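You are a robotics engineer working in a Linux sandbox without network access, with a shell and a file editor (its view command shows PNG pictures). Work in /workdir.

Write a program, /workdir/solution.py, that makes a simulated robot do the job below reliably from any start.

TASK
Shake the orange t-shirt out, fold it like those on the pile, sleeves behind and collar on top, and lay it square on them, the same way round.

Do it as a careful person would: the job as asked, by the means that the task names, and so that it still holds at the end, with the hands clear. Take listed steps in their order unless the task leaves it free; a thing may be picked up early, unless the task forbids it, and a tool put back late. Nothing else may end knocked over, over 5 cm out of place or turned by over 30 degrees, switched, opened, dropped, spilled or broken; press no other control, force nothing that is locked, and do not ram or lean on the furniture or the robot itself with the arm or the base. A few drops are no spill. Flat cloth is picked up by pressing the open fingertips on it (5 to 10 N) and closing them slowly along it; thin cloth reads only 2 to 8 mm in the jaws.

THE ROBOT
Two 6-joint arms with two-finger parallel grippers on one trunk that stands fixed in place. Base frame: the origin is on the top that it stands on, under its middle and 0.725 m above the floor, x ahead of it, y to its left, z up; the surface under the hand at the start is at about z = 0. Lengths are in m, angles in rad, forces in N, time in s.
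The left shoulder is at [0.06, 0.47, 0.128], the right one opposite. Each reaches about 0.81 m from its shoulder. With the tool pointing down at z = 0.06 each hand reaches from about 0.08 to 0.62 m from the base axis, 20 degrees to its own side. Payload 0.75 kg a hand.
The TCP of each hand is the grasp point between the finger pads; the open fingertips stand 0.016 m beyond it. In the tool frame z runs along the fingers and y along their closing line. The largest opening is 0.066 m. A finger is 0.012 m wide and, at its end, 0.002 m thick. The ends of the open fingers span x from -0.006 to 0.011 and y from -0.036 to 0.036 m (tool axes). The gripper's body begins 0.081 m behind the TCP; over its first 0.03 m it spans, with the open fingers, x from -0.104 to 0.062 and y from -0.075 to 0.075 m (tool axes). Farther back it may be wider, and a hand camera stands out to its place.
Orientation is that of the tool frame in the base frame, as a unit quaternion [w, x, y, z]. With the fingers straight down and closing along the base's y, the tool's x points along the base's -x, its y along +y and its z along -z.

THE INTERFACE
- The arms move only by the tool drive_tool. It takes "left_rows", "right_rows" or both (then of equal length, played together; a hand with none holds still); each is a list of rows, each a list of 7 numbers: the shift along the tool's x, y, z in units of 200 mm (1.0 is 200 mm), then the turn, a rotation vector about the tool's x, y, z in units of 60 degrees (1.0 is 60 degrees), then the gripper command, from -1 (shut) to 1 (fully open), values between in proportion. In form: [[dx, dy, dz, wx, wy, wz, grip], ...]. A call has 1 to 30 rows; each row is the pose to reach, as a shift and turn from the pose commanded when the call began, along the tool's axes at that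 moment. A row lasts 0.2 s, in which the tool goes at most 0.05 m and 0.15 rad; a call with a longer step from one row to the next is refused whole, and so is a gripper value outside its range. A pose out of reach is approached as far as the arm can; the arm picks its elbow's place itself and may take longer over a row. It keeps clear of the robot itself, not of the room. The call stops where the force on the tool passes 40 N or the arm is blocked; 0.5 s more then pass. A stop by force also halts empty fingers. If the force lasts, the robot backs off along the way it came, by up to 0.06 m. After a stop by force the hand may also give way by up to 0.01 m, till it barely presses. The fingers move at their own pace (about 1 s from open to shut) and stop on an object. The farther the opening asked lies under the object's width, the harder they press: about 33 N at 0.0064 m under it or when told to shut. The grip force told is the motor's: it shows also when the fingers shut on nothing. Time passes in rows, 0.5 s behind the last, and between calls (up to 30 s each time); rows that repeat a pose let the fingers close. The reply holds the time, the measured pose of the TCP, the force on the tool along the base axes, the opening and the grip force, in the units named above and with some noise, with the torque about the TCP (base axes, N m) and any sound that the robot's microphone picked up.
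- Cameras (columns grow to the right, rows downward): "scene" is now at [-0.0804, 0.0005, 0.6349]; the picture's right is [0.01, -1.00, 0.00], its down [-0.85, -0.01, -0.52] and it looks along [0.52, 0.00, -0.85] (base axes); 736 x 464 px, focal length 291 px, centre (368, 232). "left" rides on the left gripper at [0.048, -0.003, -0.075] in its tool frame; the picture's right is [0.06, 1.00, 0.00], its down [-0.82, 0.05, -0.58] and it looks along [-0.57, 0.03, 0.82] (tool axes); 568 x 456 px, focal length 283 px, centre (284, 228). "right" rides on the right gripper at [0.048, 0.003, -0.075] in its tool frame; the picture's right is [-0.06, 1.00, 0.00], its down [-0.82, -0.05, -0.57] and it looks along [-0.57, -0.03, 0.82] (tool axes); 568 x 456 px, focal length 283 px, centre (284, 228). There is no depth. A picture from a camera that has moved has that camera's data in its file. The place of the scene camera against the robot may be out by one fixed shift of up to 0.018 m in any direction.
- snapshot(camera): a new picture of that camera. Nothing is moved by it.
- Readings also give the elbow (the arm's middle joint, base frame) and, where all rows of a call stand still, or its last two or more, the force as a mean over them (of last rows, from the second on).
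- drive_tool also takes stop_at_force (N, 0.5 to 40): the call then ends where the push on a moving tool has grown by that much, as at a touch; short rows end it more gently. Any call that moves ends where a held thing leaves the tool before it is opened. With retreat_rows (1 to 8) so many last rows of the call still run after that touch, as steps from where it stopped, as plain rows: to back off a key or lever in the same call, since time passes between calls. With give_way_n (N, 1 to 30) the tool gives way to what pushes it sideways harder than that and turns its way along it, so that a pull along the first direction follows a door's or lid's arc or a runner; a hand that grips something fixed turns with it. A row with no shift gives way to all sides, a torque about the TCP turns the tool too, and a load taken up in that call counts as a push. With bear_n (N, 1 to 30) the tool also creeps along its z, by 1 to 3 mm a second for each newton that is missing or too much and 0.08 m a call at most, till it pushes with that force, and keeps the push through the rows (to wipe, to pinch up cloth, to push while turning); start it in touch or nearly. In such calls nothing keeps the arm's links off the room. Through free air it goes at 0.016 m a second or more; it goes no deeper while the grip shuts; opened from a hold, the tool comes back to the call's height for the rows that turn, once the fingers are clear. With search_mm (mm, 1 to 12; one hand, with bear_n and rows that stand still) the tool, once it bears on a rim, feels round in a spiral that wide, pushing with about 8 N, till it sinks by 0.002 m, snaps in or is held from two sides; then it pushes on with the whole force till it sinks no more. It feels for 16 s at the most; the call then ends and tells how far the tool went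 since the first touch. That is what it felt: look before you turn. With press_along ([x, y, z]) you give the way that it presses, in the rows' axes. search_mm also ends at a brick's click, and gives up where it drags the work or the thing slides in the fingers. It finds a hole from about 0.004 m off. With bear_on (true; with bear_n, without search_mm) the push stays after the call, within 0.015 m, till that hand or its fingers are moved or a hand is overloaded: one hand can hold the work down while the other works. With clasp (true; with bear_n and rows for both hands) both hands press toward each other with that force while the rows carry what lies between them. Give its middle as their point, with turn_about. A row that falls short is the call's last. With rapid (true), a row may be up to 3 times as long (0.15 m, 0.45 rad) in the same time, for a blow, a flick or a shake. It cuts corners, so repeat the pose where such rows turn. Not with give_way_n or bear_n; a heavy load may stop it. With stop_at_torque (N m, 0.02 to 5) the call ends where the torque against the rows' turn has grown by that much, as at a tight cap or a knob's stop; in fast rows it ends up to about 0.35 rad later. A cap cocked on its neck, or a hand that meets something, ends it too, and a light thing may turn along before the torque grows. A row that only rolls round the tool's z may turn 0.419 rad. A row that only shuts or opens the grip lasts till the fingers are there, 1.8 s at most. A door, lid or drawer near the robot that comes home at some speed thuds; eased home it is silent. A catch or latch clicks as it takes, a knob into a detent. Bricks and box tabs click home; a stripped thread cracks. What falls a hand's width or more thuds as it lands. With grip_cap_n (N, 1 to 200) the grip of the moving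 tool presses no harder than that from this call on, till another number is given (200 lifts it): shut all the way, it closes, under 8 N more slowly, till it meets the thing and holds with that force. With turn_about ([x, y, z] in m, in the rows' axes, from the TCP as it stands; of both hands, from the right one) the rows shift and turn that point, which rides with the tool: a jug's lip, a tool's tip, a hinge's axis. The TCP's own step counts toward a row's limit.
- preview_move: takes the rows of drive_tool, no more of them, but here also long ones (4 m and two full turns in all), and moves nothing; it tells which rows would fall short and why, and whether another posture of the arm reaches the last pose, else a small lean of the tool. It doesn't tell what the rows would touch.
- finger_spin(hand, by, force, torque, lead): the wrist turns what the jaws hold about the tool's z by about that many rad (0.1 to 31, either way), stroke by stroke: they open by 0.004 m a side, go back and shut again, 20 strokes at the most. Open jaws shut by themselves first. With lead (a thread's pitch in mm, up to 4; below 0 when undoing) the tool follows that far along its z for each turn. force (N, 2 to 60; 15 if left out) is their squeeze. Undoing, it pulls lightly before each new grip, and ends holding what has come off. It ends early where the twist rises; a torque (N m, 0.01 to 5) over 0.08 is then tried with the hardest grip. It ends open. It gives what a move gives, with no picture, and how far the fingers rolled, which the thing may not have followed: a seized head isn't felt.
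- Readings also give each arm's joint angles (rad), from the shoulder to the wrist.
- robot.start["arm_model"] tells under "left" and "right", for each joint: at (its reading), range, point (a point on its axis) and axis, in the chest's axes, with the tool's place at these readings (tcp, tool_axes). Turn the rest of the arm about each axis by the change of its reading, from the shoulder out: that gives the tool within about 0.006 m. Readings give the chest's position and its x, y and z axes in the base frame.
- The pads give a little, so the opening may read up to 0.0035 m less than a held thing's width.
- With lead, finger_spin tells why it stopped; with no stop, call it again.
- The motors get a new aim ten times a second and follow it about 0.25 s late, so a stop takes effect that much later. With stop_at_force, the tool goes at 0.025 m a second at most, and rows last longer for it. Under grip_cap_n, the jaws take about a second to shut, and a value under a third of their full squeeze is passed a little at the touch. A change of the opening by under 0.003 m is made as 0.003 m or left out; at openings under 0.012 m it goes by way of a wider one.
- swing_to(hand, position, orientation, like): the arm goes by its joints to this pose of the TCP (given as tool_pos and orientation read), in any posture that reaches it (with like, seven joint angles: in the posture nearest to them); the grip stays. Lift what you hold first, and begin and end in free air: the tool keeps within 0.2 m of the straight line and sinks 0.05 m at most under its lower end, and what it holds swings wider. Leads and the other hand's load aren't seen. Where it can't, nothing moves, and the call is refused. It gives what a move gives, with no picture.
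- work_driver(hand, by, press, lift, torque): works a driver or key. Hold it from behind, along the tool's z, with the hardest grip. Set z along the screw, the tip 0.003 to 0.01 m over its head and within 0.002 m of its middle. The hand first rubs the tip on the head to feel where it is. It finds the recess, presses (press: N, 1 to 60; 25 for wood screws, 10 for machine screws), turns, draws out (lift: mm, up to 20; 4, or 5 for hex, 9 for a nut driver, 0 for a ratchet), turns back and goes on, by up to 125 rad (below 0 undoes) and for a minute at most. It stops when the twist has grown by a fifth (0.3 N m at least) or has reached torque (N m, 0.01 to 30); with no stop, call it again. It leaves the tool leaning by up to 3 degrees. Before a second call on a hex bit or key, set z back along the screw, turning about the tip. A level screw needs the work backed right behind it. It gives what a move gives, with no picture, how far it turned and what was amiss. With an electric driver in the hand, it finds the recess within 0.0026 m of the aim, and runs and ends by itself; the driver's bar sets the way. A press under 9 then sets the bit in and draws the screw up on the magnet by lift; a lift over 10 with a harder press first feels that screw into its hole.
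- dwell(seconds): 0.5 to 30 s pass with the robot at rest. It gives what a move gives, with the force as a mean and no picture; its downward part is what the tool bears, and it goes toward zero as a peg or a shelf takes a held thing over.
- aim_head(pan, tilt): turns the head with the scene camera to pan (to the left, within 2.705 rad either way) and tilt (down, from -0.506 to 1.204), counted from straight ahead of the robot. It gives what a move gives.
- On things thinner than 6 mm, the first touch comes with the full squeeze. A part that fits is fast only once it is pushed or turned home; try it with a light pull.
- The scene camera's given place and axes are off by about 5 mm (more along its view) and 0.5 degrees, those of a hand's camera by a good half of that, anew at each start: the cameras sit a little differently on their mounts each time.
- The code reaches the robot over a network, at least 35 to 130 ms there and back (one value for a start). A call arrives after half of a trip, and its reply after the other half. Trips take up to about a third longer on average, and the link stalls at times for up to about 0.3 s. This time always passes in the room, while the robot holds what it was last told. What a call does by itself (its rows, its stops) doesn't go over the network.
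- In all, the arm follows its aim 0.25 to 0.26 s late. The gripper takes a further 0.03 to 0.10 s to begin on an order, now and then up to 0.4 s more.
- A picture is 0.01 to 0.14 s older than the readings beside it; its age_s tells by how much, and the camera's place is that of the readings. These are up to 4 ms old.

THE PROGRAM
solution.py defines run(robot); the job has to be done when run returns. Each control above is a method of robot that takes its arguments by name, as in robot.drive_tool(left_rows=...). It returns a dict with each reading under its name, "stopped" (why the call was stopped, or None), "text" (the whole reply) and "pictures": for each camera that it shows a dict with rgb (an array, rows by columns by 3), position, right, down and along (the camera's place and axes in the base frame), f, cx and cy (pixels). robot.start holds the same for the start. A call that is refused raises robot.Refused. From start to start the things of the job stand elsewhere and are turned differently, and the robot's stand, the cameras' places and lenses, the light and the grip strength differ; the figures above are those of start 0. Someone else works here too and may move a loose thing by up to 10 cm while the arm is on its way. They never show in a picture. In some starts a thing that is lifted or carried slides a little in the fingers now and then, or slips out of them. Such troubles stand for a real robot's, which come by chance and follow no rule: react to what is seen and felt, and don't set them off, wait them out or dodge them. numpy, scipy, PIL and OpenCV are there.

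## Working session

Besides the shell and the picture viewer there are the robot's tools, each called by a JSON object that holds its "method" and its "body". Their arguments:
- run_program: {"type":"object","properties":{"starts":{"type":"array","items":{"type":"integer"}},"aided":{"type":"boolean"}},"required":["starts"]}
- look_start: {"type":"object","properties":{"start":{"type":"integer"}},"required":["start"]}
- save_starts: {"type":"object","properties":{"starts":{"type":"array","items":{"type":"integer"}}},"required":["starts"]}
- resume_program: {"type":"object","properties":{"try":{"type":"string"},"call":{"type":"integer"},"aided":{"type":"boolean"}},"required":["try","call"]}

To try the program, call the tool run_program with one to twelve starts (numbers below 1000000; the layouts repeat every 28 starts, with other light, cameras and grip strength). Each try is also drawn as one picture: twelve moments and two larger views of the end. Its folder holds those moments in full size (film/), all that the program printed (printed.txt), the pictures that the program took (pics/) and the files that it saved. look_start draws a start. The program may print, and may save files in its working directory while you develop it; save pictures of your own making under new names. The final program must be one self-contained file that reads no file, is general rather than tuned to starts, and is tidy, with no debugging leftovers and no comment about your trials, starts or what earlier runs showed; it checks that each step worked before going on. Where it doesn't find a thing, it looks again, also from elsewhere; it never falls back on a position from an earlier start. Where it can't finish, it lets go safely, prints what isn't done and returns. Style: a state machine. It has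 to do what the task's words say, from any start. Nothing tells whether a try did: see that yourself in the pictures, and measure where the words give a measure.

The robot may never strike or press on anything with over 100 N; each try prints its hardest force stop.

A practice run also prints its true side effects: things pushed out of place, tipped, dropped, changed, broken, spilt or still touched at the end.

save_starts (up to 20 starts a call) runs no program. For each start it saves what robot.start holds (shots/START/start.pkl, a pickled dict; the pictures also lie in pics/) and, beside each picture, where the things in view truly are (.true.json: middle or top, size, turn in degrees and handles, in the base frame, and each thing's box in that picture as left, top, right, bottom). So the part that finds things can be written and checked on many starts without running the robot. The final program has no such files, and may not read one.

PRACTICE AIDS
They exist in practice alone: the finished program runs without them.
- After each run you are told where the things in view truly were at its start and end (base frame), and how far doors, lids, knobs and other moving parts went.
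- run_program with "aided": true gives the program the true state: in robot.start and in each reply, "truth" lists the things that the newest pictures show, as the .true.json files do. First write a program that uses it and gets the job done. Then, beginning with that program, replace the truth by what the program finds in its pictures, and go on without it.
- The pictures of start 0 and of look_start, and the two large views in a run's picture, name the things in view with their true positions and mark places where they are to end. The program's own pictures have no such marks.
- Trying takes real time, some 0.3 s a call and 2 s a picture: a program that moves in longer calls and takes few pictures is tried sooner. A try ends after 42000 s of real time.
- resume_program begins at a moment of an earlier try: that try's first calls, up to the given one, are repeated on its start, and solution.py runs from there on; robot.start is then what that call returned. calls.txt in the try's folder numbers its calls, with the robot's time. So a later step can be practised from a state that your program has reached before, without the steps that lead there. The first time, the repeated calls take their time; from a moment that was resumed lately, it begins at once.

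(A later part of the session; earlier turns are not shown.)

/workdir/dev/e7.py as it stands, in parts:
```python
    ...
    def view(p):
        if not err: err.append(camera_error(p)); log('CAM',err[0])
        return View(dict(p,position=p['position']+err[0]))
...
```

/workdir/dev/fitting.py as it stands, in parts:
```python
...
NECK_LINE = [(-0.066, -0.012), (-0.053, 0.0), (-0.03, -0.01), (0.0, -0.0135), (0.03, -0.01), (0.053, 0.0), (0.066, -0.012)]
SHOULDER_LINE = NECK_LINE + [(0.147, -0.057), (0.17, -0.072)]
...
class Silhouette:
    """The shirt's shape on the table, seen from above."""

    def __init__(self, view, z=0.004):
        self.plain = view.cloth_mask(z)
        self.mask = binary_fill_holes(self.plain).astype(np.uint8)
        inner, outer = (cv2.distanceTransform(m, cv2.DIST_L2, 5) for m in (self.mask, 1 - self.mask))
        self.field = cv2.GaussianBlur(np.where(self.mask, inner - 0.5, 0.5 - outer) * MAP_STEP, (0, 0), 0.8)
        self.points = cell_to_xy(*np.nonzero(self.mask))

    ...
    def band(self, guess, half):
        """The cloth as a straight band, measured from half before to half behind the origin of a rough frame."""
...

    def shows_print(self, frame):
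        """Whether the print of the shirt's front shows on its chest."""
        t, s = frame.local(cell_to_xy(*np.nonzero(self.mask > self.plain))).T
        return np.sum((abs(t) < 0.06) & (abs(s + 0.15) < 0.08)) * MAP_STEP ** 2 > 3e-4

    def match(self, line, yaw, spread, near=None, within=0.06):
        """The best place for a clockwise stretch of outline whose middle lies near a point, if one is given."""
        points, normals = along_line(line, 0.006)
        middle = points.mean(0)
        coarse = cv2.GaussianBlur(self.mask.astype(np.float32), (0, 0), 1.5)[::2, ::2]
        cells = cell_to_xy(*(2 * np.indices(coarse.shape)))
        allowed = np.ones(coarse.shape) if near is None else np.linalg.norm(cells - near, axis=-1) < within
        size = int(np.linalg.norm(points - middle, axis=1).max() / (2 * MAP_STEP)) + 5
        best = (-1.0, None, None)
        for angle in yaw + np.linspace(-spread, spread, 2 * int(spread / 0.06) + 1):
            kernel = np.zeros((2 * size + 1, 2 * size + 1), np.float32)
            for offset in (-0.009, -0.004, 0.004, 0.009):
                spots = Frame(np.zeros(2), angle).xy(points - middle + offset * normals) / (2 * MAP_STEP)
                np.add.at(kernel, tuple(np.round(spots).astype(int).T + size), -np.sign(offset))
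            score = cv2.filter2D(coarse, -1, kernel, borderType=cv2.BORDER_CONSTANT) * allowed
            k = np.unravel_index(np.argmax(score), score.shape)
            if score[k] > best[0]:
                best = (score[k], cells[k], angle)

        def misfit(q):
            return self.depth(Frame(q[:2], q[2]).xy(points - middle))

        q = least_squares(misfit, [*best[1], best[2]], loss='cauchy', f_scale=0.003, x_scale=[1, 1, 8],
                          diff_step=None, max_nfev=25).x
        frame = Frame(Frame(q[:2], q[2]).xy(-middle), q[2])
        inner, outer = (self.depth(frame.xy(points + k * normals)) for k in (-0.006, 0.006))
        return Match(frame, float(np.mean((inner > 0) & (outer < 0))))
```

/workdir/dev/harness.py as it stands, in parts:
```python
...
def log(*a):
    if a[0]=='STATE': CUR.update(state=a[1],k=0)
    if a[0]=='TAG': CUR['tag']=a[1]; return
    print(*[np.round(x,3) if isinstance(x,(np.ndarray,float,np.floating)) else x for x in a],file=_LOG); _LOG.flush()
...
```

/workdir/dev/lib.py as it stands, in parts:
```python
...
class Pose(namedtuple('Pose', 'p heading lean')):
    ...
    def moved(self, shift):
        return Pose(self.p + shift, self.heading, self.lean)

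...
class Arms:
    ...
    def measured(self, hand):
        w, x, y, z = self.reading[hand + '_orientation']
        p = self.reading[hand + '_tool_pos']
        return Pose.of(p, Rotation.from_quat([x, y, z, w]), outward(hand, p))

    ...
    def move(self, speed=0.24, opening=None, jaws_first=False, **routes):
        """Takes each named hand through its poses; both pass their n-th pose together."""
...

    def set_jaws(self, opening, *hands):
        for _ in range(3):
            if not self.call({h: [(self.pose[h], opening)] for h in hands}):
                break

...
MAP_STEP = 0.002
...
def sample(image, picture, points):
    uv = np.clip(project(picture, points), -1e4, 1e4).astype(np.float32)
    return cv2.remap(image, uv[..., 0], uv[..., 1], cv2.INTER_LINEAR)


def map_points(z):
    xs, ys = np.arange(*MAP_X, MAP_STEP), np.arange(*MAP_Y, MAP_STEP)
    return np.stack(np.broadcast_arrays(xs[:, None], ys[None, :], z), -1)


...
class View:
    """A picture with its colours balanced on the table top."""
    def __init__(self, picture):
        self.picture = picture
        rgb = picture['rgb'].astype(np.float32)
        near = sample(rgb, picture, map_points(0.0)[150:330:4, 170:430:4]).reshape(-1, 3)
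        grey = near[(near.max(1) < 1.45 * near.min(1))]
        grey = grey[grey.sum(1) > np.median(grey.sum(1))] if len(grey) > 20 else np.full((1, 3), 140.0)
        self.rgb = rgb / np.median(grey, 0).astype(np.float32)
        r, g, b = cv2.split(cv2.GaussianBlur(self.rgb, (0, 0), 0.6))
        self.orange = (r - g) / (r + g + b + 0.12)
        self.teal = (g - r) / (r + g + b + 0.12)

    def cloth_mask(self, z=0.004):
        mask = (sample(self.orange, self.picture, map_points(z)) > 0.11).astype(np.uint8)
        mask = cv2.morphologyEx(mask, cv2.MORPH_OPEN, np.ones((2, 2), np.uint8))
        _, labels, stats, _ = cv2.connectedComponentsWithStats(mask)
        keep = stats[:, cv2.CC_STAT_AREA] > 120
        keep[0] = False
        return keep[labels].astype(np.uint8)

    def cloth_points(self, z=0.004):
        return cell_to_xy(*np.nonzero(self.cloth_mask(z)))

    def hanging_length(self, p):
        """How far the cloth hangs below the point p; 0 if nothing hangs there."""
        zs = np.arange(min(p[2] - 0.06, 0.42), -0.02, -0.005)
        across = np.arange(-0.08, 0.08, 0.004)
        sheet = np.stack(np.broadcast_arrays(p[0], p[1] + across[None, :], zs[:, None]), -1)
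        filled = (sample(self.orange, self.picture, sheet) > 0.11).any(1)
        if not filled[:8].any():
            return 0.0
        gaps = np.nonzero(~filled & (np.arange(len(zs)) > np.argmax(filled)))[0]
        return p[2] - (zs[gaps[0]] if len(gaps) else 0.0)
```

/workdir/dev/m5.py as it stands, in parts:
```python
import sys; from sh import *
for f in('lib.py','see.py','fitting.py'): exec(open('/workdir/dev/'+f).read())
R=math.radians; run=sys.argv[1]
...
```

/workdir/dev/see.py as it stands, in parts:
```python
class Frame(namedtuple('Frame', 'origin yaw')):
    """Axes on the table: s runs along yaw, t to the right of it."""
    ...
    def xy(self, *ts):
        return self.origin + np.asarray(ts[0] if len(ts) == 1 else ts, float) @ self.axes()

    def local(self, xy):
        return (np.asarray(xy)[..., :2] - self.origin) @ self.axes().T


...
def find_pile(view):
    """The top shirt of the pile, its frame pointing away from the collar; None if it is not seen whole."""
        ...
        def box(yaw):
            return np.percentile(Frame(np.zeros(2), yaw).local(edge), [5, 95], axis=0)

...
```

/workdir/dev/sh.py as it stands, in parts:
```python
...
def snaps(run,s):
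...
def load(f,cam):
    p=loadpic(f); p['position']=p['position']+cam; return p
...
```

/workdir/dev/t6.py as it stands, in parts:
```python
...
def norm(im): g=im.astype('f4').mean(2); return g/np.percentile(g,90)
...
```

View /workdir/dev/o.png

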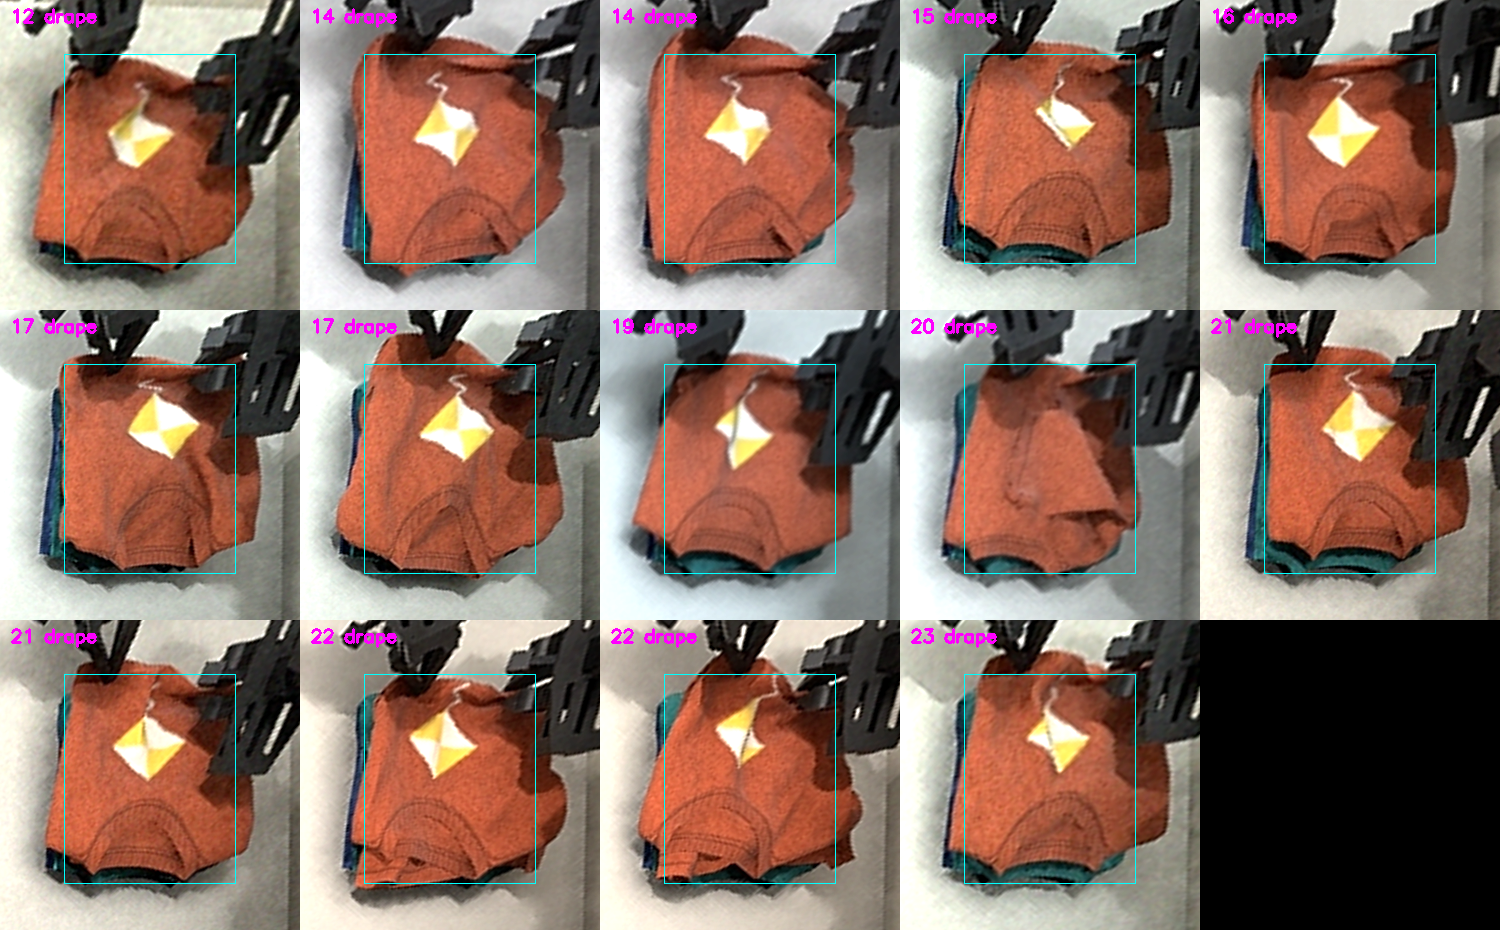

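```bash
cd /workdir/dev; python3 - <<'E'
s=open('lib.py').read()
s=s.replace('''        self.teal = (g - r) / (r + g + b + 0.12)

    def cloth_mask(self, z=0.004):
        mask = (sample(self.orange, self.picture, map_points(z)) > 0.11).astype(np.uint8)
        mask = cv2.morphologyEx(mask, cv2.MORPH_OPEN, np.ones((2, 2), np.uint8))
''','''        self.teal = (g - r) / (r + g + b + 0.12)
        self.yellow = (g - b) / (r + g + b + 0.12)
        self.shade = np.log(r + 0.01)

    def patch(self, image, frame, across, along, z):
        """One of this view's images on a level rectangle of a frame."""
        ts = np.stack(np.meshgrid(np.arange(*across, MAP_STEP), np.arange(*along, MAP_STEP)), -1)
        return sample(image, self.picture, np.dstack([frame.xy(ts), np.full(ts.shape[:2], z)]))

    def shows_print(self, frame, along, z):
        """Whether the print of the shirt's front shows near the middle line of a frame."""
        yellow, orange = (self.patch(image, frame, (-0.05, 0.05), along, z) for image in (self.yellow, self.orange))
        return np.sum((yellow > 0.15) & (orange < 0.15) & (orange > -0.03)) * MAP_STEP ** 2 > 1.5e-4

    def creases(self, frame, across, along, z):
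        """The area of the sharp dark lines in the cloth on a rectangle."""
        shade, orange = (self.patch(image, frame, across, along, z) for image in (self.shade, self.orange))
        cloth = cv2.erode((orange > 0.8 * np.median(orange)).astype(np.uint8), np.ones((7, 7), np.uint8))
        shade = np.where(cloth, shade, np.median(shade))
        dark = cv2.GaussianBlur(shade, (0, 0), 6) - cv2.GaussianBlur(shade, (0, 0), 1.2) > 0.12
        return np.sum(dark * cloth) * MAP_STEP ** 2

    def cloth_mask(self, heights):
        """The cells of the map that look orange at each of these heights."""
        mask = np.all([sample(self.orange, self.picture, map_points(z)) > 0.11 for z in heights], axis=0)
        mask = cv2.morphologyEx(mask.astype(np.uint8), cv2.MORPH_OPEN, np.ones((2, 2), np.uint8))
''')
s=s.replace("np.nonzero(self.cloth_mask(z))","np.nonzero(self.cloth_mask([z]))")
s=s.replace('''    def set_jaws(self''','''    def follow(self, speed, slack, **poses):
        """Moves on to these poses, aiming beyond them by what the soft joints trail, except along slack."""
        lags = {h: self.pose[h].p - self.measured(h).p for h in poses}
        common = np.mean(list(lags.values()), axis=0)
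        self.move(speed, **{h: q.moved(lags[h] - (lags[h] - common) @ slack * slack) for h, q in poses.items()})

    def set_jaws(self''')
open('lib.py','w').write(s)
s=open('fitting.py').read()
s=s.replace('''    def __init__(self, view, z=0.004):
        self.plain = view.cloth_mask(z)
        self.mask = binary_fill_holes(self.plain).astype(np.uint8)
''','''    def __init__(self, view, heights=(0.004,)):
        self.mask = binary_fill_holes(view.cloth_mask(heights)).astype(np.uint8)
''')
a=s.index("    def shows_print"); b=s.index("    def match")
s=s[:a]+s[b:]
open('fitting.py','w').write(s)
E
cat > m6.py <<'E'
import sys; from sh import *
for f in('lib.py','see.py','fitting.py'): exec(open('/workdir/dev/'+f).read())
R=math.radians; run=sys.argv[1]; G=Frame(np.array([.218,-.018]),R(62))
for s in sorted(int(d.split('start')[1]) for d in glob.glob(f'/workdir/runs/{run}_start*')):
    L,cam=snaps(run,s); P=find_pile(View(load(L[0][1],cam)))
    for t,f,T in L:
        v=View(load(f,cam)) if re.fullmatch('held|take_strip|drape1?|lay_by_diagonal',t) else None
        if t=='lay_by_diagonal':
            m=Silhouette(v).match(SHOULDER_LINE,R(212),R(27),near=(.165,-.07),within=.07); print(s,t,v.shows_print(m.frame,(-.18,-.07),.01))
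        if t in('held','take_strip'):
            sh=Silhouette(v,(.004,.012)); b=sh.band(Frame(G.xy(0,.02),G.yaw),.09) if t=='held' else sh.band(G,.15)
            print(s,t,(b.widths*1e3).round().astype(int),round(b.length,3),round(b.ragged,3),v.shows_print(G,(-.15,-.03),.015),round(1e4*v.creases(b.frame,(-.08,.08),(-.17,.18),.012),1),round(1e4*v.creases(b.frame,(0,.08),(-.17,.0),.012),1))
        if t.startswith('drape') and v:
            sh=Silhouette(v,(.046,.066)); l=P.frame.local(sh.points); box=np.percentile(l,[.1,99.9],axis=0)
            m=sh.match(NECK_LINE,P.frame.yaw+math.pi,R(15),near=P.frame.xy(0,-.105),within=.05)
            print(s,t,(box.T*1e3).round().ravel(),'fill',round(len(l)*4e-6/np.prod(box[1]-box[0]),3),v.shows_print(P.frame,(-.04,.08),.065),round(1e4*v.creases(P.frame,(-.07,.07),(-.03,.085),.065),1),'neck',round(m.quality,2),(P.frame.local(m.frame.origin)*1e3).round())
E
python3 m6.py 018
```

```text
12 lay_by_diagonal True
12 held [175 173 175 173 174 173 174 172 170] 0.429 0.002 True 1.1 0.1
12 take_strip [173 177 179 179 178 178 178 175 171] 0.429 0.002 True 0.0 0.2
12 drape [-114.  104. -109.  109.] fill 0.773 True 13.7 neck 0.67 [ -19. -113.]
12 drape1 [-114.  105. -109.  112.] fill 0.851 True 1.0 neck 0.79 [ -12. -114.]
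13 lay_by_diagonal True
14 lay_by_diagonal True
14 held [176 173 172 171 172 172 172 172 174] 0.403 0.008 True 11.3 4.7
14 take_strip [183 187 189 183 181 181 183 185 185] 0.424 0.008 True 5.2 4.1
14 drape [-107.  109. -122.  126.] fill 0.806 True 5.4 neck 0.92 [  15. -116.]
14 drape [-111.   98. -121.  132.] fill 0.845 True 5.5 neck 0.83 [ -10. -121.]
14 drape1 [-112.  100. -114.  135.] fill 0.853 True 0.8 neck 1.0 [   4. -110.]
15 lay_by_diagonal True
15 held [181 181 183 183 184 183 184 183 182] 0.432 0.002 True 0.7 0.2
15 take_strip [180 183 184 185 185 184 186 185 183] 0.433 0.002 True 0.2 0.2
15 drape [-103.  117.  -97.  117.] fill 0.853 True 7.0 neck 1.0 [  -1. -103.]
15 drape1 [-103.  119.  -94.  129.] fill 0.86 True 0.2 neck 1.0 [   4. -100.]
16 lay_by_diagonal True
16 held [183 182 182 181 181 181 180 179 177] 0.426 0.002 True 3.1 0.1
16 take_strip [189 191 190 189 187 185 184 181 180] 0.431 0.002 True 0.5 0.0
16 drape [-100.  106. -106.  118.] fill 0.824 True 15.8 neck 0.75 [   9. -115.]
16 drape1 [-101.  106. -107.  127.] fill 0.869 True 0.0 neck 0.75 [  -7. -115.]
17 lay_by_diagonal True
17 held [172 171 171 170 169 166 164 162 158] 0.431 0.002 True 10.2 0.0
17 take_strip [176 178 179 180 179 176 174 170 165] 0.43 0.006 True 0.0 0.0
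17 drape [ -89.  110. -107.  115.] fill 0.857 True 15.7 neck 0.71 [  26. -117.]
17 drape [-114.  113. -115.  138.] fill 0.747 True 14.7 neck 0.71 [  -0. -124.]
17 drape1 [-111.  116. -108.  132.] fill 0.835 True 1.9 neck 0.71 [   9. -119.]
19 lay_by_diagonal True
19 held [191 191 192 191 189 189 187 185 185] 0.426 0.003 True 1.8 0.4
19 take_strip [196 196 193 192 192 190 188 188 186] 0.426 0.008 True 1.3 0.8
19 drape [-120.   99. -100.  117.] fill 0.752 True 10.4 neck 1.0 [-30. -99.]
19 drape1 [-122.   99. -100.  124.] fill 0.854 True 0.1 neck 1.0 [ -30. -100.]
20 lay_by_diagonal False
20 held [143 142 146 149 153 157 162 164 169] 0.418 0.019 False 14.4 2.7
20 take_strip [142 161 144 146 151 158 164 168 177] 0.418 0.017 False 10.1 2.0
20 drape [-105.   88. -109.  110.] fill 0.774 False 17.8 neck 0.79 [ -37. -104.]
20 drape1 [-105.   87. -109.  123.] fill 0.813 False 1.1 neck 1.0 [ -33. -104.]
21 lay_by_diagonal True
21 held [175 177 178 179 178 179 177 176 176] 0.422 0.002 True 1.7 0.0
21 take_strip [178 179 179 180 180 180 178 177 178] 0.428 0.003 True 0.2 0.2
21 drape [-88. 118. -94. 121.] fill 0.661 True 9.2 neck 1.0 [ 13. -97.]
21 drape [-107.  101. -105.  117.] fill 0.789 True 13.2 neck 1.0 [  -8. -109.]
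21 drape1 [-107.  101. -105.  119.] fill 0.871 True 0.0 neck 1.0 [  -8. -110.]
22 lay_by_diagonal True
22 held [169 169 170 170 169 169 167 166 164] 0.431 0.002 True 3.8 0.0
22 take_strip [177 180 178 179 179 177 177 177 175] 0.432 0.002 True 0.1 0.1
22 drape [-102.  113. -118.  104.] fill 0.805 True 16.6 neck 0.71 [  35. -106.]
22 drape [-115.  107. -109.  131.] fill 0.727 True 18.1 neck 0.92 [ -25. -109.]
22 drape1 [-118.  106. -109.  124.] fill 0.815 True 0.0 neck 0.79 [ -24. -108.]
23 lay_by_diagonal True
23 held [184 183 182 181 179 180 180 179 179] 0.422 0.004 True 1.9 0.6
23 take_strip [203 199 191 186 181 180 181 182 180] 0.425 0.018 True 4.0 0.7
23 drape [-105.  116.  -96.  130.] fill 0.793 True 11.6 neck 1.0 [  2. -98.]
23 drape1 [-102.  115.  -95.  136.] fill 0.864 True 1.2 neck 1.0 [  4. -95.]
```

```bash
cd /workdir/dev; python3 - <<'E'
import re,glob,numpy as np,collections
D=collections.defaultdict(list)
for f in glob.glob('/workdir/runs/018_start*/log.txt'):
    st=''
    for l in open(f):
        if l.startswith('STATE'): st=l.split()[1]
        if l.startswith('PINCH'):
            h=l.split()[1]; v=np.array(re.findall(r'-?\d+\.\d*',l),float); r=v[:2]-(0.06,0.47 if h=='left' else -0.47); r/=np.linalg.norm(r); d=v[3:5]-v[:2]
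            D[st,h].append((d@r,d@(-r[1],r[0]),v[5]))
for k,v in D.items(): print(k,len(v),(1e3*np.mean(v,0)).round(1),(1e3*np.std(v,0)).round(1))
E
```

```text
('find_tips', 'right') 12 [ 1.9  3.9 20.3] [1.1 2.  2.7]
('find_tips', 'left') 13 [ 2.7 -3.2 18.8] [0.7 2.2 2.9]
('take_sleeve', 'left') 10 [ 1.1 -1.8 18.2] [0.7 1.  1.1]
('lay_by_sleeves', 'left') 11 [ 1.8  1.  18.4] [0.6 0.7 0.9]
('lay_by_diagonal', 'right') 11 [ 3.  -1.  19.5] [4.  1.7 2.3]
('take_strip', 'left') 12 [ 3.   1.3 22.4] [1.1 1.4 1.8]
('take_strip', 'right') 12 [ 2.4  2.8 20.9] [0.8 1.7 1.7]
```

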